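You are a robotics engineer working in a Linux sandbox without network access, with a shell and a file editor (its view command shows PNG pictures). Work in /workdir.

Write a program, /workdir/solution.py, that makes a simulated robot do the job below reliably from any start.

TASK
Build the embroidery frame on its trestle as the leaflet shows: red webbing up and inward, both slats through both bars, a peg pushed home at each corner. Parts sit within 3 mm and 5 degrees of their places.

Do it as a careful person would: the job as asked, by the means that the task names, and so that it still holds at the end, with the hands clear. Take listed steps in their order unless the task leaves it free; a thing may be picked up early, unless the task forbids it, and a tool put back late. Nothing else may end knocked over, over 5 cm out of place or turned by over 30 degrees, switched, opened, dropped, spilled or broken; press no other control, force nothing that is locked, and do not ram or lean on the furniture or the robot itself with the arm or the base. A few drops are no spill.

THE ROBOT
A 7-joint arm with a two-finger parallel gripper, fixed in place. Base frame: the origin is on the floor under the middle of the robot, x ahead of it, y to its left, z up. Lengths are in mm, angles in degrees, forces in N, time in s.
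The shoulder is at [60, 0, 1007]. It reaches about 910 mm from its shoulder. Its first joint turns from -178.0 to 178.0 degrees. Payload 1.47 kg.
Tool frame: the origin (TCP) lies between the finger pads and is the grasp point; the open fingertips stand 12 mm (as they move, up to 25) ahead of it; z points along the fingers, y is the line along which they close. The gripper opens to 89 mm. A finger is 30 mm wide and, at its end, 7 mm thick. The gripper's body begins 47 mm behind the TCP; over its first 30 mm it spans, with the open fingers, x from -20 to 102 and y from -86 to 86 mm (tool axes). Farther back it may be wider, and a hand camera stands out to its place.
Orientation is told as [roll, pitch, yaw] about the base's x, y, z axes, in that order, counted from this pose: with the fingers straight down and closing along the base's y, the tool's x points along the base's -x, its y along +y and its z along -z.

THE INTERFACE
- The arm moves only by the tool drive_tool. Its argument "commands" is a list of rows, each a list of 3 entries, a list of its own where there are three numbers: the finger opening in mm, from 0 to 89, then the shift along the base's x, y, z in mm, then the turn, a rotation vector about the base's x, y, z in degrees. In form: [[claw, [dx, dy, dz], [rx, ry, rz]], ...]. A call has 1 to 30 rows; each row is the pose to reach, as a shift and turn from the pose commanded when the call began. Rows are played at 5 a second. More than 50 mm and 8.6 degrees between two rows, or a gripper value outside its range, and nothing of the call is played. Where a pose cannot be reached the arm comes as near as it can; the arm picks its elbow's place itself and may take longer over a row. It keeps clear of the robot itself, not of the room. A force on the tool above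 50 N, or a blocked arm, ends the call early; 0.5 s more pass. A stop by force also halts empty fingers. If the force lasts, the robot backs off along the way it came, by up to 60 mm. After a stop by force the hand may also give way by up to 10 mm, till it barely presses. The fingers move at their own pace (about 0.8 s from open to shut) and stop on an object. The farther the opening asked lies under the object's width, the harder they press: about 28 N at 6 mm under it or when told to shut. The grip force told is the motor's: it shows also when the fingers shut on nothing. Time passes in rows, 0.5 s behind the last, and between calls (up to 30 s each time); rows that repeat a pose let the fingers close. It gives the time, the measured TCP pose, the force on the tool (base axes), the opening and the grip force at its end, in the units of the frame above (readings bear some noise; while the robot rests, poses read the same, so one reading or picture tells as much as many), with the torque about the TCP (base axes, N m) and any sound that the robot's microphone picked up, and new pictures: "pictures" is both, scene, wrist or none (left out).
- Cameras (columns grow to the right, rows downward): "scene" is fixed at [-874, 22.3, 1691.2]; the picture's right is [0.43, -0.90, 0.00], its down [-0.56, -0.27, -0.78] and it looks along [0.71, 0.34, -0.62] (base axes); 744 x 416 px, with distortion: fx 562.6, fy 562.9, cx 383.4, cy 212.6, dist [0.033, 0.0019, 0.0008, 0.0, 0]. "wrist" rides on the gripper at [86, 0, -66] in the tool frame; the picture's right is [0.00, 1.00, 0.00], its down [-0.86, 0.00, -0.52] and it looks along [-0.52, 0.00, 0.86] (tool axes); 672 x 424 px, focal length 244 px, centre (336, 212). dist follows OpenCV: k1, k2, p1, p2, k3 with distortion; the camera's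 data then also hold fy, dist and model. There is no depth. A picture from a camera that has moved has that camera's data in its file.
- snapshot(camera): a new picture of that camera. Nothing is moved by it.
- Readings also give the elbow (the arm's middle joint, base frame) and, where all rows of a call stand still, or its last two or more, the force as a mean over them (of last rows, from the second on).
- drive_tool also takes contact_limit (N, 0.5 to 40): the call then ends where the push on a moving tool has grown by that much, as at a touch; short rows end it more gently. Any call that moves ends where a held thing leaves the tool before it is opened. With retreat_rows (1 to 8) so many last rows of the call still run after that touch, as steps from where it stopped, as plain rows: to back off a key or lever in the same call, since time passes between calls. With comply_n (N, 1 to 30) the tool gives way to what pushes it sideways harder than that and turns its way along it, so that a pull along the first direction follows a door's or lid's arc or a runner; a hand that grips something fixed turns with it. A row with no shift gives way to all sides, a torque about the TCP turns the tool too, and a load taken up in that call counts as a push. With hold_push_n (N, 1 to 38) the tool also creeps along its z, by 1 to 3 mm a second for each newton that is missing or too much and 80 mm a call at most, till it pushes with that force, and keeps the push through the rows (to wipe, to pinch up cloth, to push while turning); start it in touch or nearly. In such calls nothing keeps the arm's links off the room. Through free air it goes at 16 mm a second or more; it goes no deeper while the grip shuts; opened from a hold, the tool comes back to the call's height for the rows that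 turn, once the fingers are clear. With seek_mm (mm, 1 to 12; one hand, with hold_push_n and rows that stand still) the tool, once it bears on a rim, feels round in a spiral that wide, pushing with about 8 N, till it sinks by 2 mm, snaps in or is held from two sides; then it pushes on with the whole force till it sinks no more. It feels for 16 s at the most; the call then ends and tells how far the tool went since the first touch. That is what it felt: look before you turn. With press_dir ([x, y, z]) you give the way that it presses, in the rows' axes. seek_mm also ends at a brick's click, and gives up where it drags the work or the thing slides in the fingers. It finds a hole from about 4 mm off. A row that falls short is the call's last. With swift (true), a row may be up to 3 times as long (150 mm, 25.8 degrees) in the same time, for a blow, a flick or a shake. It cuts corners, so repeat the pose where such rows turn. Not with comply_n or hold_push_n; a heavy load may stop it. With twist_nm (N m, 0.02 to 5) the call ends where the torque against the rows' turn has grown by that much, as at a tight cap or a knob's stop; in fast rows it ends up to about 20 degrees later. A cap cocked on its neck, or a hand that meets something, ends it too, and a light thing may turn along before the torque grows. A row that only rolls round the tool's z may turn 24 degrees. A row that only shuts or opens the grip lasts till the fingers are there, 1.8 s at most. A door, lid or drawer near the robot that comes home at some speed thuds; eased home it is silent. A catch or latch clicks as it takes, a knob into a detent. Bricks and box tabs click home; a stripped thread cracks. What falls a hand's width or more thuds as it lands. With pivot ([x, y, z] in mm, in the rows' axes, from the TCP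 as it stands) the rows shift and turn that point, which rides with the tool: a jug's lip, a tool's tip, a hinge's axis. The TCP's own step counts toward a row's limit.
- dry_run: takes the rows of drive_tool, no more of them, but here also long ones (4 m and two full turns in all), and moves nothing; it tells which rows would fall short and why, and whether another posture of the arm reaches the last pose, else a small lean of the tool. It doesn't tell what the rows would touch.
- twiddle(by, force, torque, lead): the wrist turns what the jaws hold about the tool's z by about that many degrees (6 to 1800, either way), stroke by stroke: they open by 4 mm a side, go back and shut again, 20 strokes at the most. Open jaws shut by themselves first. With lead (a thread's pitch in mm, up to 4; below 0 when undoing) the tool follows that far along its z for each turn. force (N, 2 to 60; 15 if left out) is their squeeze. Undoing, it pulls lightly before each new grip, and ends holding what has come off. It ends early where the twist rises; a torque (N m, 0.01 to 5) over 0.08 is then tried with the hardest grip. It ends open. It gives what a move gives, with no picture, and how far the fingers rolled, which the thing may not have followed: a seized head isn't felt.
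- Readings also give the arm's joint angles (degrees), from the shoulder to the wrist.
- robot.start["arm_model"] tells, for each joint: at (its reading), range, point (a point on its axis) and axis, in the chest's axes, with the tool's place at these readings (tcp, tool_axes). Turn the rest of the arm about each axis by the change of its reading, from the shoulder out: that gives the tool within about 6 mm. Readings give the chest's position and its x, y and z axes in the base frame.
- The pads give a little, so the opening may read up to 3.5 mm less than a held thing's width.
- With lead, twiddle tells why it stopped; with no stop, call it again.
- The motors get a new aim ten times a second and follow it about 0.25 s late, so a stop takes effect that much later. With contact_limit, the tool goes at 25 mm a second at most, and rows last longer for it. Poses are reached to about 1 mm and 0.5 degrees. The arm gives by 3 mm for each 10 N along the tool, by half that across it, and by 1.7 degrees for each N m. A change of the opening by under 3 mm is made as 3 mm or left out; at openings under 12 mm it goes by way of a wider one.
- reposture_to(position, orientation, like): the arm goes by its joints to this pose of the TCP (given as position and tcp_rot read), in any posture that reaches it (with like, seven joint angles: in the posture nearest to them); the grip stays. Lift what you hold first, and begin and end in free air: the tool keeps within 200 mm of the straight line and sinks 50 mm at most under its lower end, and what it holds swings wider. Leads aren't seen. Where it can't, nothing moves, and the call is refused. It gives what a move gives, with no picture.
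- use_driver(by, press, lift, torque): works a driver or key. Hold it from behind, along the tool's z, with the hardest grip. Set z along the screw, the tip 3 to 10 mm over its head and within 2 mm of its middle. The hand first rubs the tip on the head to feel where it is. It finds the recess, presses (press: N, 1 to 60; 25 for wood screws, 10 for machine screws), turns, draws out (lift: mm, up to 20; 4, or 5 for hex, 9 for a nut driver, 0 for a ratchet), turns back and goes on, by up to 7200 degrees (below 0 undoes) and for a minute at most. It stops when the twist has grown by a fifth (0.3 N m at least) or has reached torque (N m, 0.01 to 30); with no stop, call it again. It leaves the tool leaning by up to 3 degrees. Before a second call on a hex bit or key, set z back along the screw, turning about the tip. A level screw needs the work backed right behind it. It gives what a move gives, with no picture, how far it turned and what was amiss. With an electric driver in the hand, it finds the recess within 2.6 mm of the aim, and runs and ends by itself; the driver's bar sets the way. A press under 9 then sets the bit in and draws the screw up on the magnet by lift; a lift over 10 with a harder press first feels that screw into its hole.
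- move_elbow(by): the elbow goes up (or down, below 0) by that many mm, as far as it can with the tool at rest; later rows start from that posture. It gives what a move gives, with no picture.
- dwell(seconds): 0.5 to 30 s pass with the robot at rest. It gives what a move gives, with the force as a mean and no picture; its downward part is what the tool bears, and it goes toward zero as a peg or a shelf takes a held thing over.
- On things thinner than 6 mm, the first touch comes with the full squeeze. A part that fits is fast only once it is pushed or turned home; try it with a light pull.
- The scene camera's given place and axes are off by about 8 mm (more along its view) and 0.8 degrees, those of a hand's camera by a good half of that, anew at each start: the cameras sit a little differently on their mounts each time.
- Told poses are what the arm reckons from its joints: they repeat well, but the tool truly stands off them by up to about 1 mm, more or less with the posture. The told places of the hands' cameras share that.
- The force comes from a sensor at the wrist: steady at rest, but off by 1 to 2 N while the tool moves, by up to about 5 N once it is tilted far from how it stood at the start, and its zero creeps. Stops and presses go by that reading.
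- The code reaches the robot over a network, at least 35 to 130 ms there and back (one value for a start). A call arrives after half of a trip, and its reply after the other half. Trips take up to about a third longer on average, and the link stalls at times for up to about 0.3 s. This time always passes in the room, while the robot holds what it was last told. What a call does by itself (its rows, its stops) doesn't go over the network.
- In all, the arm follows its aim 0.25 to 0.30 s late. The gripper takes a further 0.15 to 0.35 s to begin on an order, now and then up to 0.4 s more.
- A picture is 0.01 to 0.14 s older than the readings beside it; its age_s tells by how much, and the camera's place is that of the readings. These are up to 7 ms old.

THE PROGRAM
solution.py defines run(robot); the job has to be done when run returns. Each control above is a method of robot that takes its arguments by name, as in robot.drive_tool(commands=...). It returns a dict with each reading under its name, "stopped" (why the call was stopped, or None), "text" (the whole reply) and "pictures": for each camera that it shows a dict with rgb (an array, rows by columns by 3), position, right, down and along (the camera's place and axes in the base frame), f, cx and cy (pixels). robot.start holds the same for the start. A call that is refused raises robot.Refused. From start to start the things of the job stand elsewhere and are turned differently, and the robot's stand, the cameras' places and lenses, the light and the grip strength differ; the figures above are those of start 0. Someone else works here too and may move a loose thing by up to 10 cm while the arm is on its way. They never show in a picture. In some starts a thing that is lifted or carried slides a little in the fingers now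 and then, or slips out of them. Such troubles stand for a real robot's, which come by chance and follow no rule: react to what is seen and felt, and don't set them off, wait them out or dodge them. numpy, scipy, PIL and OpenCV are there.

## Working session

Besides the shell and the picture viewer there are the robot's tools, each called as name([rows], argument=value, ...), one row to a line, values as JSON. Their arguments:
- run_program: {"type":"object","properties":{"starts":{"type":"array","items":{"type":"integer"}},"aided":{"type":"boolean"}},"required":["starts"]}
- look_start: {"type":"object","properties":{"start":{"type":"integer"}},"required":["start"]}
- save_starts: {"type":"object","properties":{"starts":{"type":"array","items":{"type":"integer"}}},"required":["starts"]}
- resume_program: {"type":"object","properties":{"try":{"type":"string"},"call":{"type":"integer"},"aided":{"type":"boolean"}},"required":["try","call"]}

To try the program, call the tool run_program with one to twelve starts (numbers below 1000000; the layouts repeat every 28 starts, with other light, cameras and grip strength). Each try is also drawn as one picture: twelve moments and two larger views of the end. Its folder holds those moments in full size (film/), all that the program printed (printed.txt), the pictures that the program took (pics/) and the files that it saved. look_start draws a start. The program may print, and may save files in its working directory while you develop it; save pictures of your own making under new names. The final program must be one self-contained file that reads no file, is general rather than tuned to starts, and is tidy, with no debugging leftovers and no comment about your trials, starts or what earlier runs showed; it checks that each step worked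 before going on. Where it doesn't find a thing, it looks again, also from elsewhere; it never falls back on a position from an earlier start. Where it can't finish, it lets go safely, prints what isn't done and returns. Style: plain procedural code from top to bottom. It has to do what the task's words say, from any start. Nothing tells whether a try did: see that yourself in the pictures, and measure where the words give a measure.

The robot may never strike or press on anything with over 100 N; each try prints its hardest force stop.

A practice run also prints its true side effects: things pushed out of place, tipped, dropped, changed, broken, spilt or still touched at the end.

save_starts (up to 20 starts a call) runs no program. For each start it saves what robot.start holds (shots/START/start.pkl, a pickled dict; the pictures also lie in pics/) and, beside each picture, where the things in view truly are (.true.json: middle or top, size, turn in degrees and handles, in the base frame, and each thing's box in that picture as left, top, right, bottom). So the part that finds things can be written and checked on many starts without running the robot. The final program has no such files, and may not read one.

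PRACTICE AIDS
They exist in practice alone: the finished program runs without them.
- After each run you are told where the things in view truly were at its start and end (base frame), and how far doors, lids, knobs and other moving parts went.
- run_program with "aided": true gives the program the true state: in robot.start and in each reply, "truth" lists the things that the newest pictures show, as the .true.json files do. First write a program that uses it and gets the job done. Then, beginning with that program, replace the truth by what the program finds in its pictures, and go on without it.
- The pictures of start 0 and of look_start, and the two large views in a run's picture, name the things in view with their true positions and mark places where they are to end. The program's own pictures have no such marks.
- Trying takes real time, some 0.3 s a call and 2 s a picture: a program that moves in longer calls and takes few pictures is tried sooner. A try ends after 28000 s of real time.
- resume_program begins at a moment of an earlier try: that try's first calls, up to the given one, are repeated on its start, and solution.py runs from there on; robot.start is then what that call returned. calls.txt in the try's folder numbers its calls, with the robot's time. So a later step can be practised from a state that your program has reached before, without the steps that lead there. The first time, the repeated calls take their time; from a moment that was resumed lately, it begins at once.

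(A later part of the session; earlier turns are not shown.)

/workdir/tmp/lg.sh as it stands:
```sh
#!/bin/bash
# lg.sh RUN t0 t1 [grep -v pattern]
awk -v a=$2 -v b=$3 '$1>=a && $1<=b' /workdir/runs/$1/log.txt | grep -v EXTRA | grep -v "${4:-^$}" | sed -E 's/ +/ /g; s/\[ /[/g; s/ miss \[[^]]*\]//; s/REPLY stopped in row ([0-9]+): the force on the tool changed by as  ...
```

```bash
cd /workdir && W=190 tmp/lg.sh 035_start84 400 530 | head -120
```

```text
 404 reposture [320.97 -49.66 112.07] [32 21 32 117 -22 37 -150] like off 3.0
 405 look 61 tool [320.97 -49.66 112.07 4.3 -9.61 47.85] gap 21.5
 405 fit peg [61] share 1.00 [322.84 -46.93 7.44 85.59 -32.73 -32.77] moved [-0.35 -0.01 0.08 -0.02 -0.07 -0. ]
 408 move True limit 4 [319.77 -49.43 59.77] [-0.76 0.1 -0.32] F [0.5 0.1 0.2] [36 27 27 118 -27 31 -146]
 409 look 62 tool [320.17 -49.33 60.17 4.29 -9.5 48.25] gap 21.5
 409 fit peg [62] share 0.95 [322.64 -46.89 7.41 85.39 -33.25 -33.33] moved [-0.17 -0.03 0.09 -0.06 -0.7 0. ]
 412 move True limit 4 [320.57 -49.52 27.17] [0.25 -0.09 0.1 ] F [0.3 -0.4 1.4] [38 31 24 117 -31 28 -143]
 413 claw 0 14.4 F [0.5 -0.2 0.7]
 413 PICKED peg 3
 414 move True limit 5 [320.47 -49.42 29.47] [0. 0.1 0.3] F [0.5 0.2 0.4] [38 31 24 117 -30 28 -143]
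 416 move True [320.57 -49.76 114.57] [0.1 -0.3 -0.4] F [0.9 0.1 0.4] [32 21 32 116 -21 39 -150]
 416 easiest 2.68 of 37
 418 reposture [243.66 -74.57 174.86] [43 22 19 98 13 78 -149] like off 1.0
 419 reposture [128.55 -114.53 158.64] [50 43 6 92 43 113 -147] like off 4.0
 420 move True [129.85 -115.31 119.44] [0.77 -0.42 0.01] F [0.5 0.1 0.1] [51 48 7 90 41 110 -149]
 421 look 63 tool [129.65 -115.51 119.24 -10.88 79.55 12.5 ] gap 14.4
 421 fit peg [63] share 0.91 [109.54 -120.74 116.6 0.21 -1.37 15.26] moved [-1.03 0.26 0.86 0.29 -1.18 0. ]
 422 move True [129.36 -94.71 114.95] [-0.84 0.14 -0.19] F [0.4 0.4 -0.5] [51 52 8 84 42 111 -146]
 423 move True [130.96 -94.41 115.45] [0.51 0.44 0.42] F [0.6 0.1 0.1] [51 52 8 84 42 111 -146]
 424 look 64 tool [130.96 -94.31 115.45 -10.68 81.19 12.04] gap 14.4
 424 fit peg [64] share 0.79 [110.23 -99.5 113.78 -0.05 0.29 14.76] moved [-0.53 0.01 0.39 -0.11 0.08 -0. ]
 424 fit peg [64] share 0.72 [108.03 -100.1 111.68 -0.06 0.22 14.76] moved [1.16 -0.01 -1.13 -0.12 0.01 -0. ]
 424 fit peg [64] share 1.00 [110.41 -99.47 112.79 1.62 -11.71 14.76] moved [-0.29 -0.01 0.4 0.01 -0. -0. ]
 424 fit bar [64] share 0.67 [109.01 0.05 47.99 0.01 0.01 -179.94] moved [0.99 -0.05 -0.01 -0. 0.01 0.06]
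 425 move True [130.76 -94.8 106.85] [1.03 -0.13 0.59] F [0.6 0. -0.3] [48 62 11 77 45 119 -145]
 426 move True [129.16 -94.5 105.15] [-0.41 0.33 -1.21] F [0.5 0.3 -0.2] [48 62 11 77 45 119 -145]
 428 TOUCH row 9
 428 move False limit 10 [128.66 -95.1 101.25] [-0.5 -0.61 22.1 ] F [0.6 0.3 0.9] [49 63 10 76 45 120 -146]
 429 move True [129.06 -95.1 114.45] [0.4 -0. 0.27] F [0.7 0.3 -0.3] [49 60 10 78 46 119 -145]
 430 move True [130.15 -115.1 113.74] [-0.47 -0.36 -0.53] F [0.7 0.3 -0.1] [48 58 9 83 44 119 -147]
 431 look 65 tool [130.25 -114.9 113.84 -12.83 92.99 11.37] gap 14.4
 431 fit peg [65] share 0.61 [109.46 -120.55 115.61 -1.23 4.54 15.39] moved [-0.27 -0.22 -0.02 -0.48 4.47 0.11]
 431 fit peg [65] share 0.61 [106.98 -121.27 113.99 -1.55 4.17 15.31] moved [1.15 -0.26 -1.89 -0.83 4.14 0.02]
 431 fit peg [65] share 0.44 [109.13 -120.34 114.98 1.64 -11.38 15.33] moved [-0.4 0.07 0.43 0.25 0.35 -0.02]
 431 fit peg [65] share 0.52 [106.62 -121.14 113.32 1.55 -11.95 15.35] moved [0.53 -0.03 -1.72 0.09 -0.2 0.02]
 431 fit peg [65] share 0.58 [110.44 -120.42 116.24 -1.95 7.21 15.34] moved [0.52 -0.36 -0.26 -0.84 -4.8 0.05]
 431 fit peg [65] share 0.77 [107.54 -120.99 114.45 -2.29 10.97 15.27] moved [1.98 -0.14 -2.03 -0.67 -1.04 0.02]
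 431 fit peg [65] share 0.79 [105.04 -121.82 112.46 -1.96 9.82 15.2 ] moved [-4.43 -0.24 3.8 -0.5 9.78 -0.04]
 431 fit peg [65] share 0.79 [102.9 -122.39 111.05 -1.82 8.56 15.28] moved [-2.65 -0.22 2.14 -0.52 8.52 0.02]
 431 fit peg [65] share 0.26 [109.79 -119.93 106.62 1.84 -11.61 15.34] moved [0.48 0.35 -1.16 0.42 0.1 -0.02]
 431 fit peg [65] share 0.43 [103.58 -121.89 110.78 1.49 -11.87 15.31] moved [-1.17 0.09 3.18 0.04 -0.11 -0.01]
 431 fit peg [65] share 0.62 [107.47 -121.26 113.98 -1.53 6.01 15.25] moved [-3.05 -0.35 3.8 -0.57 -6.04 -0.02]
 431 fit peg [65] share 0.78 [104.39 -121.99 112.02 -2.02 9.69 15.25] moved [-1.78 -0.24 1.82 -0.57 -2.34 0.01]
 431 fit peg [65] share 0.52 [112.84 -119.47 118.39 -1.15 6.57 15.18] moved [2.84 -0.12 -4.22 -0.13 6.47 -0.09]
 431 fit peg [65] share 0.35 [105.97 -121.32 123.13 -0.45 0.91 15.29] moved [-0.3 -0.1 0.25 -0.18 0.77 -0. ]
 431 fit peg [65] share 0.31 [112.4 -119.28 118.5 1.49 -11.58 15.31] moved [1.81 0.19 -3.57 0.07 0.18 -0.02]
 431 fit peg [65] share 0.34 [105.17 -121.5 122.34 -0.05 -2.81 15.33] moved [-0.94 -0.06 0.67 -0.28 9.04 0. ]
 431 fit peg [65] share 0.39 [110.85 -119.97 123.31 -1.61 9.18 15.24] moved [0.58 -0.09 -0.16 -0.23 -2.9 0.03]
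 431 fit peg [65] share 0.36 [106.87 -121.04 123.37 -1.74 8.8 15.26] moved [0.48 -0.07 -0.38 -0.42 -3.26 0.03]
 433 move True [134.26 -93.71 118.55] [-0.39 -0.32 -0.33] F [0.7 -0.1 -0.3] [50 54 9 82 43 113 -146]
 433 move True [134.56 -93.41 118.55] [-0.28 0.08 -0.24] F [0.7 0.2 -0.1] [50 54 9 82 43 113 -146]
 434 look 66 tool [134.56 -93.31 118.55 -10.59 83.43 12.26] gap 14.4
 434 fit peg [66] share 0.93 [109.65 -99.76 112.9 0.26 0.22 14.76] moved [-0.2 0.1 0.14 0.19 -0.01 0. ]
 434 fit bar [66] share 0.79 [109.53 0.19 48.17 0.01 0.03 -179.86] moved [0.47 -0.19 0.17 -0.02 0.01 0.14]
 435 move True [134.96 -92.81 114.45] [0.36 0.38 0.58] F [0.5 0.1 -0.1] [50 55 9 81 42 114 -146]
 436 move True [135.16 -92.91 113.35] [0.63 0.02 -0.53] F [0.5 0.1 -0.1] [50 55 9 81 42 114 -146]
 439 TOUCH row 12
 439 move False limit 10 [135.26 -92.8 105.75] [0.1 0.09 18.4 ] F [0.6 0.2 1.1] [50 56 9 80 42 113 -146]
 440 move True [135.16 -93.21 121.15] [-0.1 -0.4 -0.55] F [0.5 -0.3 0.1] [49 54 10 82 42 114 -145]
 441 move True [134.35 -113.21 122.24] [-0.51 0.21 0.51] F [0.3 0.2 -0.2] [48 50 9 88 41 112 -148]
 442 look 67 tool [134.75 -113.41 122.34 -10.69 83.21 12.15] gap 14.4
 442 fit peg [67] share 0.82 [110.13 -119.95 116.33 0.02 -1.11 14.75] moved [0.24 -0.14 -0.27 -0.24 -1.08 0. ]
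 442 fit peg [67] share 0.88 [107.9 -120.56 114.16 0.18 -2.52 14.76] moved [1.9 -0.17 -2. -0.26 -2.5 0.01]
 442 fit peg [67] share 0.79 [109.18 -120.22 115.39 0.18 -2.22 14.7 ] moved [-1.6 -0.17 0.98 -0.24 9.8 -0.03]
 442 fit peg [67] share 0.87 [107.21 -120.73 113.59 0.32 -3.72 14.69] moved [0.02 -0.16 -0.75 -0.29 8.3 -0.02]
 442 fit peg [67] share 0.85 [110.8 -119.74 116.98 -0.15 0.42 14.82] moved [1.86 -0.11 -1.27 -0.21 -11.54 0.04]
 442 fit peg [67] share 0.82 [108.29 -120.45 114.5 0.07 -0.85 14.94] moved [3.61 -0.16 -2.97 -0.17 -12.84 0.16]
 442 fit peg [67] share 0.82 [107.55 -120.65 113.32 0.16 -2.18 14.76] moved [-3.2 -0.18 3.68 -0.24 -2.16 0.01]
 442 fit peg [67] share 0.94 [105.24 -121.26 111.3 0.31 -3.84 14.74] moved [-1.61 -0.18 2.1 -0.3 -3.81 -0. ]
 443 move True [140.86 -91.61 121.55] [0.73 0.27 -0.42] F [0.6 0.4 -0.1] [48 58 11 78 43 117 -144]
 444 move True [139.76 -92.41 121.45] [-0.5 -0.67 -0.42] F [0.6 0.2 -0.1] [48 57 11 79 43 116 -144]
 444 look 68 tool [139.76 -92.41 121.45 -11.3 87.1 12.25] gap 14.4
 444 fit peg [68] share 0.82 [109.42 -100.38 112.71 0.25 0.07 15.07] moved [-0.14 0.24 0.19 0.28 -0.04 0. ]
 444 fit peg [68] share 0.62 [106.59 -101.14 111.26 0.39 0.11 15.07] moved [0.92 0.24 -1.09 0.42 -0.02 0. ]
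 444 fit peg [68] share 0.50 [111.54 -99.89 109.64 1.77 -11.81 14.97] moved [-0.01 0.14 -0.02 0.22 0.01 -0. ]
 444 fit peg [68] share 0.56 [107.21 -101.03 110.01 1.92 -11.79 14.99] moved [-0.36 0.17 0.61 0.37 0.01 -0. ]
 444 fit peg [68] share 0.28 [108.17 -100.77 115.76 -1.08 12.11 15.02] moved [-0.06 0.21 -0. 0.54 0.03 0. ]
 444 fit peg [68] share 0.17 [104.41 -101.96 115.61 -1.62 12.01 15.08] moved [-0.01 0.03 0.03 -0. -0. 0.01]
 444 fit peg [68] share 0.65 [109.8 -100.29 105.54 0.29 0.13 15.06] moved [-0.05 0.2 0.01 0.32 0.01 -0. ]
 444 fit peg [68] share 0.66 [106.25 -101.21 105.15 0.26 0.1 15.07] moved [0.27 0.23 -0.21 0.29 -0.02 0.01]
 444 fit peg [68] share 0.41 [111.51 -99.85 102.97 1.72 -11.83 14.96] moved [-0.24 0.15 0.37 0.17 -0. 0. ]
 444 fit peg [68] share 0.58 [107.88 -100.78 102.54 1.84 -11.81 14.98] moved [-0.06 0.21 0.06 0.29 0.01 -0. ]
 444 fit peg [68] share 0.46 [108.54 -100.6 108.67 -1.18 12.02 15.04] moved [0.06 0.24 -0.07 0.43 -0.04 0.01]
 444 fit peg [68] share 0.52 [104.62 -101.63 108.6 -1.07 12.03 15.03] moved [-0.01 0.27 0.02 0.54 -0.05 0.01]
 444 fit peg [68] share 0.29 [109.27 -100.54 119.47 0.41 0.14 15.07] moved [-0.04 0.17 -0.05 0.44 0. 0. ]
 444 fit peg [68] share 0.24 [105.75 -101.43 119.02 0.39 0.12 15.07] moved [0.32 0.22 -0.32 0.42 -0.02 0. ]
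 444 fit peg [68] share 0.58 [111.84 -99.9 115.92 1.95 -11.78 14.99] moved [0.41 0.09 -0.84 0.4 0.02 -0. ]
 444 fit peg [68] share 0.54 [107.33 -101.02 116.52 1.93 -11.78 14.99] moved [-0.07 0.19 0.05 0.38 0.02 -0. ]
 444 fit peg [68] share 0.07 [108.01 -101.07 122.72 -1.63 12. 15.07] moved [0. -0.01 -0.02 -0.01 -0. -0. ]
 444 fit peg [68] share 0.12 [104.16 -102.06 122.46 -1.58 11.98 15.07] moved [0.04 0.04 -0.1 0.03 -0.03 -0. ]
 444 fit bar [68] share 0.86 [109.08 0.14 48.04 0.02 0.04 -179.8 ] moved [0.92 -0.14 0.04 -0.03 0.01 0.2 ]
 446 move True [140.96 -91.51 117.15] [-0.25 0.3 0.38] F [0.7 0. -0.1] [48 58 11 78 43 116 -144]
 450 TOUCH row 16
 450 move False limit 10 [141.06 -91.4 103.95] [0.1 0.09 12.8 ] F [0.6 0.1 1. ] [48 60 11 77 42 116 -145]
 451 HEARD thud, thud
 451 claw 27 26.3 F [0.7 -0.1 0.1]
 452 move True [169.96 -83.81 104.96] [-0.01 -0.21 -0.36] F [0.7 0. -0.2] [46 65 12 68 41 120 -142]
 453 move True [169.56 -83.83 150.16] [-0.4 0. 0.2] F [0.5 0. -0.4] [45 59 13 71 42 121 -139]
 453 easiest 0.00 of 36
 455 claw 0 0.0 F [0.6 0.2 -0.3]
 458 reposture [109.46 -99.83 172.15] [56 -2 27 129 1 53 -8] like off 1.0
 459 move True [110.56 -100.32 146.95] [0.56 -0.28 -0.35] F [0.3 -0.1 0.2] [56 0 27 131 0 49 -6]
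 460 look 69 tool [110.66 -100.22 147.25 0.1 -0.06 -90.32] gap 0.0
 460 see_peg (1, -1) inf
 460 MISHAP the near right peg isn't in its hole
 462 claw 10.0 10.0 F [0.3 0.1 0.2]
 462 move True [110.66 -100.42 150.45] [-0. -0.2 0.5] F [0.4 0. 0.4] [56 0 27 130 0 50 -6]
 464 claw 89 88.8 F [0.4 0. 0.3]
 464 easiest 1.00 of 88
 467 reposture [-21.03 -54.79 177.97] [94 -4 10 137 -44 30 80] like off 14.0
 468 look 70 tool [-20.73 -54.79 177.97 32.37 18.82 -116.27] gap 88.8
 468 see_peg (-1, 1) 0.5
 468 see_peg (1, 1) 1.2
 468 fit trestle [70] share 0.98 [0.07 0.2 0.09 0. 0. -0.01] moved [0.07 0.2 0.09 0. 0. -0.01]
 468 fit bar [70] share 0.92 [-110.48 0.42 48.17 0.08 0.35 0.1 ] moved [-0.55 0.2 0.08 0.08 0.35 0.11]
 468 out_of_place left bar 0.9300367616956642
 468 fit trestle [70] share 0.98 [0.07 0.2 0.09 0. 0. -0.01] moved [0.07 0.2 0.09 0. 0. -0.01]
 468 fit bar [70] share 0.84 [110.28 0.72 48.12 0.1 -0.01 -179.96] moved [-0.21 -0.54 0.03 0.01 0.06 0.05]
 468 out_of_place right bar 0.5546252210093598
 468 fit trestle [70] share 0.98 [0.07 0.2 0.09 0. 0. -0.01] moved [0.07 0.2 0.09 0. 0. -0.01]
```

```bash
cd /workdir && cat src/h_pegs.py
```

```text
# ---------------------------------------------------------------- the pegs

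PEG_POINT = (0, 0, -42)


def peg_place(corner, out=0.0, yaw=0.0):
    """A peg's pose in the trestle's frame, when it stands out by so much from being home."""
    return shift(BAR_X * corner[0], SLAT_Y * corner[1], LEVEL + BAR_HALF + PEG_HEAD / 2 + out) @ turn(z=yaw)


def low_grasp(point, under, yaw, tilt, width, aside=0.0, roll=0.0):
    """The tool with a point between its pads, near their low corner, and its fingertips so far under the point."""
    low_corner = np.sign(tilt) * max(0, 15 - 3.2 / max(1e-3, np.sin(np.radians(abs(tilt)))))
    T = tool_pose(point, yaw, tilt) @ turn(x=roll) @ shift(x=low_corner + aside)
    lowest = min(apply(T, corners)[:, 2].min() for corners, _, _ in fingers(width)[:2])
    return T @ shift(z=(max(S["frame"][2, 3] + 0.3, point[2] - under) - lowest) / T[2, 2])


def peg_grasps(P):
    """Ways to grip a peg, the best first: (fault, tool pose, width, whether it can go straight to its hole).

    A lying peg is gripped across its head, from end to end or across its shaft.
    """
    back, (head, middle, shaft) = heading(P[:3, 2]), apply(P, np.outer([0, -17, -31], UP))
    if upright(P):
        grasps = []
        for tilt, yaw in itertools.product((0, 15, -15, 28), range(0, 360, 30)):
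            T = tool_pose(head, back + yaw, tilt) @ shift(z=6 - finger_tip(15))
            # The fingers should close square to the peg, and the camera see it from the side.
            x, y, z = (inv(T) @ P)[:3, 2]
            grasps.append((abs(tilt) / 20 + 15 * abs(y) + max(0, heading([-z, x]) - 5) / 8, T, 15, True))
        return sorted(grasps, key=lambda grasp: grasp[0])
    level = abs(P[2, 2]) < 0.12
    under = 10 if level and head[2] < S["frame"][2, 3] + 10 else 6.5
    grasps = [(abs(tilt + 20) / 10, low_grasp(head, under, back, tilt, 15), 15, P[2, 2] > -0.12)
              for tilt in (-18, -25, -10)]
    stances = [(tilt, 0) for tilt in (-20, 0, 12, 22, 30, 36, 45, 54)]
    stances += [(0, -1), (0, 1), (8, -0.7), (45, -0.3), (54, -0.3), (62, -0.25)]
    for yaw, (tilt, side) in itertools.product((back, back + 180), stances):
        fault = 4 + abs(tilt) / 30 + abs(side) / 2
        for skew in (0, -20, 20, -40, 40, -55, 55):
            for extra, point, width, aside in ((0, head, 15, 11), (1.5, shaft, 6, 7)):
                T = low_grasp(point, under, yaw + skew, tilt, width, aside * side)
                grasps.append((fault + extra + abs(skew) / 6, T, width, False))
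        for skew in (0, -10, 10) if level else ():
            T = low_grasp(middle, under, yaw + 90 + skew, tilt, 50, (9.5 - abs(skew) / 4) * side)
            grasps.append((fault + 1 + abs(skew) / 10, T, 50, False))
    return sorted(grasps, key=lambda grasp: grasp[0])


def plan_peg(P, now=None):
    """The fault of the best way to grip a peg at pose P, and that way if there is one.

    The peg may still lie elsewhere now.
    """
    others = above_table(obstacles(but=P if now is None else now))
    room, best, plan = np.vstack([others, blocks([(P, PEG)])]), 28, None
    for fault, T, width, direct in peg_grasps(P):
        if fault < best and clearance(T @ hand(0), others) > 0:  # the fingers mustn't straddle anything else
            plans = [(fault + abs(12 - spare) / 6 + crowding(T, width + spare, room, 3) + tried_before(T),
                      [T, short_of(T, HOVER)], (inv(P) @ T, width + spare, width, direct)) for spare in (12, 7, 22)]
            best, plan = easiest(plans, best, plan)
    return best, plan


def troubles(P):
    """How often something has failed near the peg at pose P."""
    return sum(apart(P, T)[0] < 40 for T in S["failed"])


def teal_covered(views, T):
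    """How many more pixels of the pegs' colour than of others a peg with pose T covers in the pictures."""
    total = 0
    for view in views:
        mask = np.zeros(view["rgb"].shape[:2], np.uint8)
        for corners, _, _ in PEG:
            paint(mask, view, T, corners)
        total += (2 * colours(view)["teal"][mask > hidden(view)] - 1).sum()
    return total


def eyes_on(P):
    """Places for the camera over a peg: the less of it the frame hides and the steeper the view, the earlier."""
    spots, inward = apply(P, np.outer([5, 0, -5, -20, -35], UP)), heading(S["frame"][:3, 3] - P[:3, 3])
    pieces = [apply(T, corners) for T, shape in [S["fixed"][2], *S["built"].values()]
              for corners, _, facing in shape if facing is None]
    eyes = [P[:3, 3] + apply(turn(z=inward + yaw), [out, 0, 190 + out / 8])
            for out, count in ((0, 1), (70, 6), (170, 12)) for yaw in np.arange(count) * 360 / count]
    return sorted(eyes, key=lambda eye: np.any([behind(spots, eye, piece) for piece in pieces], axis=0).sum()
                  + tried_before(shift(*eye)))


def look_at(P, eye):
    """A picture from this place, with the hand turned so that its fingers don't hide the part at pose P."""
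    toward = P[:3, 3] - eye
    aside = (bearing(eye) - heading(toward) + 180) % 360 - 180
    return look_from(eye, heading(toward) + np.clip(aside, -65, 65) if np.hypot(*toward[:2]) > 100 else None)


def triangulate_peg(view, P):
    """The pose of a peg that may lean or lie on other things, from this picture and one from another side."""
    pixel, table = project(view, P, [[0, 0, 0]]), S["frame"][2, 3]
    heads = [on_plane(view, pixel, table + z)[0] for z in np.arange(7.5, 105, 4)]
    views = [view, look_at(P, next(eye for eye in eyes_on(P) if apart(shift(*eye), camera(view))[0] > 55))]
    fits = [fit(views, PEG, P, peg_leeway(P), reach=4, covers=covering("peg", P))]
    for pitch in range(-90, 50, 15) if fits[0][1] < 0.9 else ():
        poses = peg_poses(heads, pitch)
        T = likeliest_peg(views, poses[(poses @ [*PEG_POINT, 1])[:, 2] > table - 4])
        T, share = fit(views, PEG, T, [4, 4, 4, 8, 8, 0.01], reach=6)
        if share > max(0.45, fits[0][1]):
            fits.append((T, share))
    return max(fits, key=lambda result: teal_covered(views, result[0]) * (0.5 + result[1]))[0]


def inspect_peg(P):
    """The peg near pose P as seen from close by."""
    set_claw(89)
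    eye = eyes_on(P)[0]
    view = look_at(P, eye)
    for i, old in enumerate(S["loose"]["block"]):
        T, share = fit([view], BLOCK, old, [3, 3, 0.5, 0.1, 0.1, 2])
        S["loose"]["block"][i] = T if share > 0.6 else old
    seen = sorted(find_pegs(view), key=lambda T: apart(T, P)[0])
    S["loose"]["peg"] = seen + [T for T in S["loose"]["peg"] if apart(T, P)[0] > 1
                                and all(apart(T, other)[0] > 14 for other in seen)]
    if not seen:
        S["failed"] += [P, shift(*eye)]
        raise Mishap("the peg is no longer where it was")
    P, share = fit([view], PEG, seen[0], peg_leeway(seen[0]), reach=4)
    if share < 0.7 or on_trestle(P) or troubles(P):
        P = triangulate_peg(view, P)
    S["loose"]["peg"][0] = P
    return P


def plan_rake(P):
    """Where the shut fingers begin and end to push a peg along its length, and where that leaves the peg."""
    room, plans = above_table(obstacles(but=P)), []
    stances = [(180, 0, 0), (180, 15, 0), (180, 30, 0), (0, 0, 0), (0, -15, 0)]
    stances += [(yaw, 0, roll) for yaw in (0, 180) for roll in (-28, 28)]
    for (way, rear), distance in itertools.product(((1, -42), (-1, 8)), (40, 70, 110)):
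        toward = heading(way * P[:3, 2])
        forward = turn(z=toward)[:3, 0]
        goal = shift(*forward * distance) @ P
        swept = blocks([(shift(*forward * along) @ P, PEG) for along in np.linspace(0, distance, 5)])
        if clearance(swept, room) < -3 or (inv(S["frame"]) @ goal)[1, 3] < -150:
            continue
        then = distance / 40 + plan_peg(goal, P)[0]
        for (yaw, tilt, roll), aside in itertools.product(stances, range(-9, 10, 3)):
            point = apply(P, [0, 0, rear]) + apply(turn(z=toward), [-22, aside, 0])
            start = low_grasp(point, 5.5, toward + yaw, tilt, 0, roll=roll)
            poses = [shift(*forward * along) @ start for along in np.linspace(0, distance + abs(rear) + 5, 4)]
            fault = max(crowding(T, 0, room, 2) for T in poses) + tried_before(start)
            if fault < 20:
                plans.append((then + fault + abs(tilt + roll) / 30 + abs(aside) / 6, [start, poses[-1]],
                              (start, poses[-1], goal)))
    plan = easiest(plans)[1]
    if plan is None:
        S["failed"].append(P)
        raise Mishap("a peg is out of reach")
    return plan


def rake_peg(P):
    """Pushes a peg that is too hemmed in to be gripped to a better place."""
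    start, end, goal = plan_rake(P)
    S["failed"].append(start)
    set_claw(0)
    travel(shift(z=HOVER) @ start)
    move(start, limit=4, step=3)
    if apart(S["tool"], start)[0] > 3.5:
        raise Mishap("the fingers met something beside the peg")
    move(end, limit=5, step=5)
    withdraw(0)
    S["loose"]["peg"] = [goal if T is P else T for T in S["loose"]["peg"]]
    return goal


def free_peg():
    """Draws the held peg out sideways, if something is in the way of lifting it."""
    T, held = held_pose(), S["held"]
    if held["width"] < 16.5:
        # In so narrow a grip, a peg that was taken askew has swung square to the fingers.
        pivot = shift(*apply(T, [0, 0, -31 if held["width"] < 10 else 0]))
        skew = (heading(S["tool"][:3, 1]) - heading(T[:3, 2])) % 180 - 90
        held["pose"] = inv(S["tool"]) @ pivot @ turn(z=skew) @ inv(pivot) @ T
    room, ways = above_table(obstacles()), []
    for distance, yaw in itertools.product((0, 15, 30, 50), range(0, 360, 20)):
        way = turn(z=yaw)[:3, 0] * distance + 2 * UP
        poses = [shift(*way / 2) @ S["tool"]] + [shift(*way + z * UP) @ S["tool"] for z in range(0, 70, 10)]
        ways.append((distance / 25 + max(0, 2 - hand_clearance(poses, room).min()), way))
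    move(shift(*min(ways, key=lambda way: way[0])[1]) @ S["tool"], limit=5, step=4)


def plan_corner():
    """Which corner the held peg goes to, from which side, and how deep the fingers let it in."""
    room, own, plans = obstacles(), hand(S["gap"] + 10), []
    for corner, yaw in itertools.product(PEG_NAMES, range(0, 360, 15)):
        if PEG_NAMES[corner] not in S["built"]:
            for out in (8, 12, 16, 19, 22):
                T = carrying(S["frame"] @ peg_place(corner, out, yaw))
                if clearance(T @ own, room) > 1:
                    fault = out / 8 + 5 * (clearance(T @ own[:len(HAND)], room) < 15) - corner[1]
                    plans.append((fault, [T, shift(z=65) @ T], (corner, yaw, out)))
                    break
    plan = easiest(plans)[1]
    if plan is None:
        raise Mishap("the peg can't reach a corner in this grip")
    return plan


def hole_seen(view, corner, covers):
    """The trestle's pose as the bar at this corner shows it in the picture."""
    place = bar_place(corner[0])
    others = [thing for name, thing in S["built"].items() if name in PEG_NAMES.values()]
    T, share = fit([view], BAR, S["frame"] @ place, [1.5, 1.5, 0.4, 0.1, 0.1, 0.2], reach=6, covers=others + covers)
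    return T @ inv(place) if share > 0.5 else S["frame"]


def insert_peg(corner, yaw, out):
    """Puts the held peg's point into the hole at a corner and lowers it as far as the fingers allow."""
    beside = S["frame"] @ shift(y=20 * corner[1])  # here the point shows against plain wood
    hole = (S["frame"] @ peg_place(corner, -PEG_HEAD / 2), [(rings([(5, 0)]), None, None)])
    travel(carrying(beside @ peg_place(corner, 85, yaw)))
    for x, y in ((0, 0), (0, 0), (1.5, 0), (-1.5, 0), (0, 1.5), (0, -1.5)):
        move(carrying(beside @ peg_place(corner, 46, yaw)))
        measure_held(look(), [2, 0.7, 2, 1.5, 6, 0.01])
        S["begun"].add(PEG_NAMES[corner])
        bring(S["frame"] @ peg_place(corner, 43, yaw), PEG_POINT)
        view = look()
        if shows(view, held_pose(), PEG, [hole]):
            measure_held(view, [1, 0.5, 1, 1, 1, 0.01], [hole])
        frame = hole_seen(view, corner, [(held_pose(), PEG)])
        bring(frame @ shift(x, y) @ peg_place(corner, 38, yaw), PEG_POINT)
        move(shift(z=out - 38) @ S["tool"], limit=10, step=1.2)
        height = (inv(frame @ peg_place(corner)) @ held_pose())[2, 3]
        if height < 26:
            return withdraw(27)
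        rise(46 - height)
    raise Mishap("the peg doesn't find its hole")


def see_peg(view, corner):
    """How far the peg at a corner stands out from being home; infinity if there is none."""
    fits = [fit([view], PEG[:1], S["frame"] @ peg_place(corner, out), [1, 1, 3, 1, 1, 0.01], reach=4)
            for out in (0, 6, 12, 18, 24)]
    T, share = max(fits, key=lambda result: result[1])
    return (inv(S["frame"] @ peg_place(corner)) @ T)[2, 3] if share > 0.55 else np.inf


def press_peg(corner):
    """Pushes the peg at a corner home with the shut fingers."""
    name, top = PEG_NAMES[corner], apply(S["frame"] @ peg_place(corner), [0, 0, PEG_HEAD / 2])
    room, plans = obstacles(), []
    for yaw, tilt in itertools.product(range(0, 360, 30), (0, 8, 16)):
        T = tool_pose(top, yaw, tilt) @ shift(z=-finger_tip(0))
        plans.append((tilt / 4 + crowding(T, 0, room, 12), [T], T))
    T = easiest(plans)[1]
    if T is None:
        raise Mishap("the %s is out of reach" % name)
    set_claw(0)
    travel(shift(z=70) @ T)
    move(shift(z=45) @ T)
    out = see_peg(look(), corner)
    for _ in range(3):
        if out > 30:
            S["begun"].discard(name)
            raise Mishap("the %s isn't in its hole" % name)
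        move(shift(z=out + 5) @ T)
        move(shift(z=-24) @ T, limit=30, step=1.5)
        felt = S["tool"][2, 3] - T[2, 3]
        move(shift(z=45) @ T)
        out = see_peg(look(), corner)
        if felt < 1.5 and out < 2:
            rise(50)
            return mark_built(name, peg_place(corner), PEG)
    raise Mishap("the %s doesn't go home" % name)


def fit_peg():
    """Takes the handiest peg to a corner; one that is awkward to grip is first laid on a better place."""
    for corner, name in PEG_NAMES.items():
        if name in S["begun"]:
            return press_peg(corner)
    P = min(survey("peg"), key=lambda T: plan_peg(T)[0] - urgency(T) + 8 * troubles(T))
    for _ in range(3):
        P = inspect_peg(P)
        plan = plan_peg(P)[1]
        if plan is None:
            P = rake_peg(P)
            continue
        grasp, gap, width, direct = plan
        pick("peg", P, grasp, gap, width, peg_leeway(P))
        if not upright(P):
            free_peg()
        rise(max(30, S["frame"][2, 3] + 115 - S["tool"][2, 3]))
        if direct and S["gap"] < 16.5:
            # The peg is round, so its y may be taken as the line along which the fingers close.
            held, spin = S["held"], turn(z=heading(S["held"]["pose"][1]) - 90)
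            held["pose"], held["from"] = held["pose"] @ spin, held["from"] @ spin
            corner, yaw, out = plan_corner()
            insert_peg(corner, yaw, out)
            return press_peg(corner)
        P = lay_aside([(0, turn(x=90), 0)], lambda P: peg_grasps(P)[0][1])
        S["loose"]["peg"].append(P)
```

```bash
cd /workdir && cat src/e_hold.py src/y_run.py
```

```text
# ---------------------------------------------------------------- holding things

HOVER = 85.0  # how high over a grasp the hand comes and goes


def short_of(T, distance):
    """The tool so far short of pose T on its way down; a slanting hand goes the last stretch along its fingers."""
    along = min(distance, 33) if T[2, 2] > -0.75 else 0
    return shift(z=distance - along) @ T @ shift(z=-along)


def crowding(T, gap, room, wanted):
    """A fault for the hand that comes to pose T; it grows as the hand has less room than wanted."""
    own = hand(gap)
    free = clearance(np.vstack([T @ own, short_of(T, 30) @ own[len(HAND):]]), room)
    return 8 * max(0.0, 1 - free / wanted) ** 2 + (20 if free < 0 else 0)


def tried_before(T):
    """A fault for a grasp that has failed already."""
    return 3.0 * sum(distance < 10 and angle < 8 for distance, angle in (apart(T, old) for old in S["failed"]))


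def on_trestle(P):
    x, y, _ = (inv(S["frame"]) @ P)[:3, 3]
    return abs(x) < 175 and abs(y) < 170


def urgency(P):
    """A bonus for a part that has fallen onto the trestle or onto other things."""
    return 8 * on_trestle(P) + (0 if P[2, 3] < S["frame"][2, 3] + 18 else 3)


def covering(kind, P):
    """The things that may hide some of this loose part from above, as (pose, shape)."""
    if kind == "slat" or P[2, 3] < S["frame"][2, 3] + 18:
        return list(S["built"].values()) + [(T, BLOCK) for T in S["loose"]["block"]]
    return []


def pick(kind, P, grasp, gap, width, leeway):
    """Takes the part at pose P, with the tool at the pose grasp in the part's frame."""
    expected, shape, covers = P, SHAPES[kind], covering(kind, P)
    set_claw(gap)
    S["failed"].append(P @ grasp)
    travel(short_of(P @ grasp, HOVER))
    for height in (33, 0):
        view = look()
        if shows(view, P, shape, covers):
            P, share = fit([view], shape, P, leeway, reach=10 if height else 6, covers=covers)
            if share < 0.5:
                raise Mishap("the %s is no longer where it was" % kind)
        T = short_of(P @ grasp, height)
        move(T, limit=4, step=5 if height else 3)
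        if apart(S["tool"], T)[0] > (5 if kind == "slat" else 3.5):
            raise Mishap("the fingers met something above the %s" % kind)
    set_claw(0)
    if not -3.5 < S["gap"] - width < (7 if kind == "peg" else 1.5):
        raise Mishap("the %s isn't between the fingers" % kind)
    S["failed"].pop()
    pose = inv(S["tool"]) @ P
    pose[1, 3] = inv(grasp)[1, 3]
    S["held"] = {"kind": kind, "shape": shape, "pose": pose, "width": S["gap"], "from": P}
    S["loose"][kind] = [T for T in S["loose"][kind] if apart(T, expected)[0] > 1]


def held_pose():
    return S["tool"] @ S["held"]["pose"]


def measure_held(view, leeway, covers=()):
    """Sees how the held part sits in the fingers now; it may have slid, swung or rolled."""
    held, pad = S["held"], shift(z=finger_tip(S["gap"]) - 8)
    swing = 12 if held["kind"] == "peg" else 4
    rolls = (0, -8, 8, -16, 16) if held["kind"] == "bar" else (0,)
    guesses = [view["tool"] @ shift(x, 0, z) @ pad @ turn(roll, angle) @ inv(pad) @ held["pose"]
               for x in (0, -7, 7) for angle in (0, -swing, swing) for z in (0, 4) for roll in rolls]
    T, share = best_fit([view], held["shape"], guesses, leeway, 0.88, reach=10, covers=covers)
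    if share < 0.35:
        raise Mishap("the %s has shifted in the fingers" % held["kind"])
    held["pose"] = inv(view["tool"]) @ T
    return T


def carrying(T):
    """The tool's pose when the held part has pose T."""
    return T @ inv(S["held"]["pose"])


def bring(T, point=(0, 0, 0)):
    """Brings the held part to pose T, with this point of it placed most exactly."""
    move(carrying(T))
    miss = apply(T, point) - apply(held_pose(), point)
    if np.linalg.norm(miss) > 0.6:
        move(shift(*miss) @ S["tool"])


def frame_seen(view, covers=()):
    """The trestle's pose as this picture shows it."""
    T, share = fit([view], TRESTLE, S["frame"], [0.7, 0.7, 0.3, 0.02, 0.02, 0.15], reach=4,
                   covers=list(S["built"].values()) + list(covers))
    return T if share > 0.5 else S["frame"]


def set_down(P):
    """Lays the held part down with pose P and takes the hand away."""
    travel(carrying(shift(z=70) @ P))
    move(carrying(shift(z=15) @ P), limit=4, step=5)
    move(carrying(shift(z=-1) @ P), limit=3, step=1.5)
    withdraw(S["gap"] + 7)


def lay_aside(ways, regrip=None):
    """Lays the held part down on a free place to the right of the trestle, and gives its pose there.

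    Each way is (fault, a pose that tells how the part is turned, its height over
    the table). regrip gives, for a pose of the part, the grasp that is to follow.
    """
    shape, room, plans = S["held"]["shape"], above_table(obstacles()), []
    corners = np.vstack([corners for corners, _, _ in shape])
    for (fault, lying, height), x, y, yaw in itertools.product(
            ways, range(160, 340, 30), range(-100, 101, 50), range(0, 360, 30)):
        P = shift(x, y) @ turn(z=yaw) @ turn(*rotvec(lying))
        spread = apply(P, corners)
        P = S["frame"] @ shift(z=height - spread[:, 2].min()) @ P
        free = clearance(blocks([(P, shape)]), room) if abs(spread[:, 1]).max() < 168 else 0
        if free > 12:
            poses = [carrying(P)] + ([regrip(P)] if regrip else [])
            plans.append((fault + max(0, 35 - free) / 5 + abs(y) / 100 + apart(P, held_pose())[1] / 90
                          + sum(crowding(T, S["gap"] + 10, room, 10) for T in poses), poses, P))
    P = easiest(plans)[1]
    if P is None:
        raise Mishap("there is no room to lay the %s down" % S["held"]["kind"])
    set_down(P)
    return P


# ---------------------------------------------------------------- the job

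def let_go():
    """Puts down what the hand holds, where it was taken if that can be done, and takes the hand clear."""
    held = S["held"]
    if held and held["from"] is not None:
        P, held["from"] = held["from"], None
        rise(40)
        return set_down(P)
    if S["claw"] == 0 and S["gap"] > 3:
        move(shift(z=S["frame"][2, 3] - S["tool"][2, 3]) @ S["tool"], limit=3, step=2)
    withdraw(S["gap"] + 10)


def check_frame():
    """Looks at the parts that have been placed, and gives the names of those that no picture shows in place."""
    doubted = list(S["built"])
    set_claw(89)
    for eye in ((0, -20, 280), (-70, -60, 250), (70, 30, 250)):
        if doubted:
            view = look_from(apply(S["frame"], eye), heading(S["frame"][:3, 1]))
            fine = [name for corner, name in PEG_NAMES.items() if name in doubted and see_peg(view, corner) < 4]
            fine += [name for name in doubted if name not in PEG_NAMES.values()
                     and out_of_place(view, name, *S["built"][name]) < 3]
            doubted = [name for name in doubted if name not in fine]
    return doubted


def reopen(name):
    """Counts a part as missing again, unless a later part locks it where it is."""
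    row = name.split()[0]
    later = [other for other in [*S["built"], *S["begun"]]
             if name.endswith("bar") and other.endswith("slat")
             or name.endswith("slat") and other.endswith("peg") and other.startswith(row)]
    if not later:
        del S["built"][name]
        S["begun"].add(name)


def next_step():
    """Works on the first part that is still missing."""
    name = missing()[0]
    if name in BAR_NAMES.values():
        lay_bar()
    elif name in SLAT_NAMES.values():
        thread_slat(-1 if name == SLAT_NAMES[-1] else 1)
    else:
        fit_peg()


def run(robot):
    """Builds the frame step by step; after a mishap it lets go, looks at the work and goes on from there."""
    S.clear()
    S.update(robot=robot, found=False, held=None, claw=89.0, built={}, begun=set(), failed=[],
             loose={"bar": [], "slat": [], "peg": [], "block": []})
    learn_arm(robot.start)
    note(robot.start)
    S["lens"] = apply(inv(S["tool"]), robot.start["pictures"]["wrist"]["position"])
    upset, doubted, fewest, setbacks = False, [], len(missing()), 0
    while setbacks < 12:
        try:
            if upset:
                let_go()
            if not S["found"]:
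                find_trestle()
            if upset or not missing():
                doubted = check_frame()
                for name in reversed(doubted):
                    reopen(name)
            upset = False
            if not missing():
                break
            next_step()
        except (Mishap, robot.Refused) as trouble:
            print("Trying again: %s" % trouble)
            upset = True
        setbacks = 0 if len(missing()) < fewest else setbacks + 1
        fewest = min(fewest, len(missing()))
    for _ in range(3):
        try:
            if upset:
                let_go()
            upset = False
        except (Mishap, robot.Refused):
            continue
    undone = missing() + [name for name in doubted if name in S["built"]]
    print("Not seen in place: %s." % ", ".join(undone) if undone else "The frame is built.")
```

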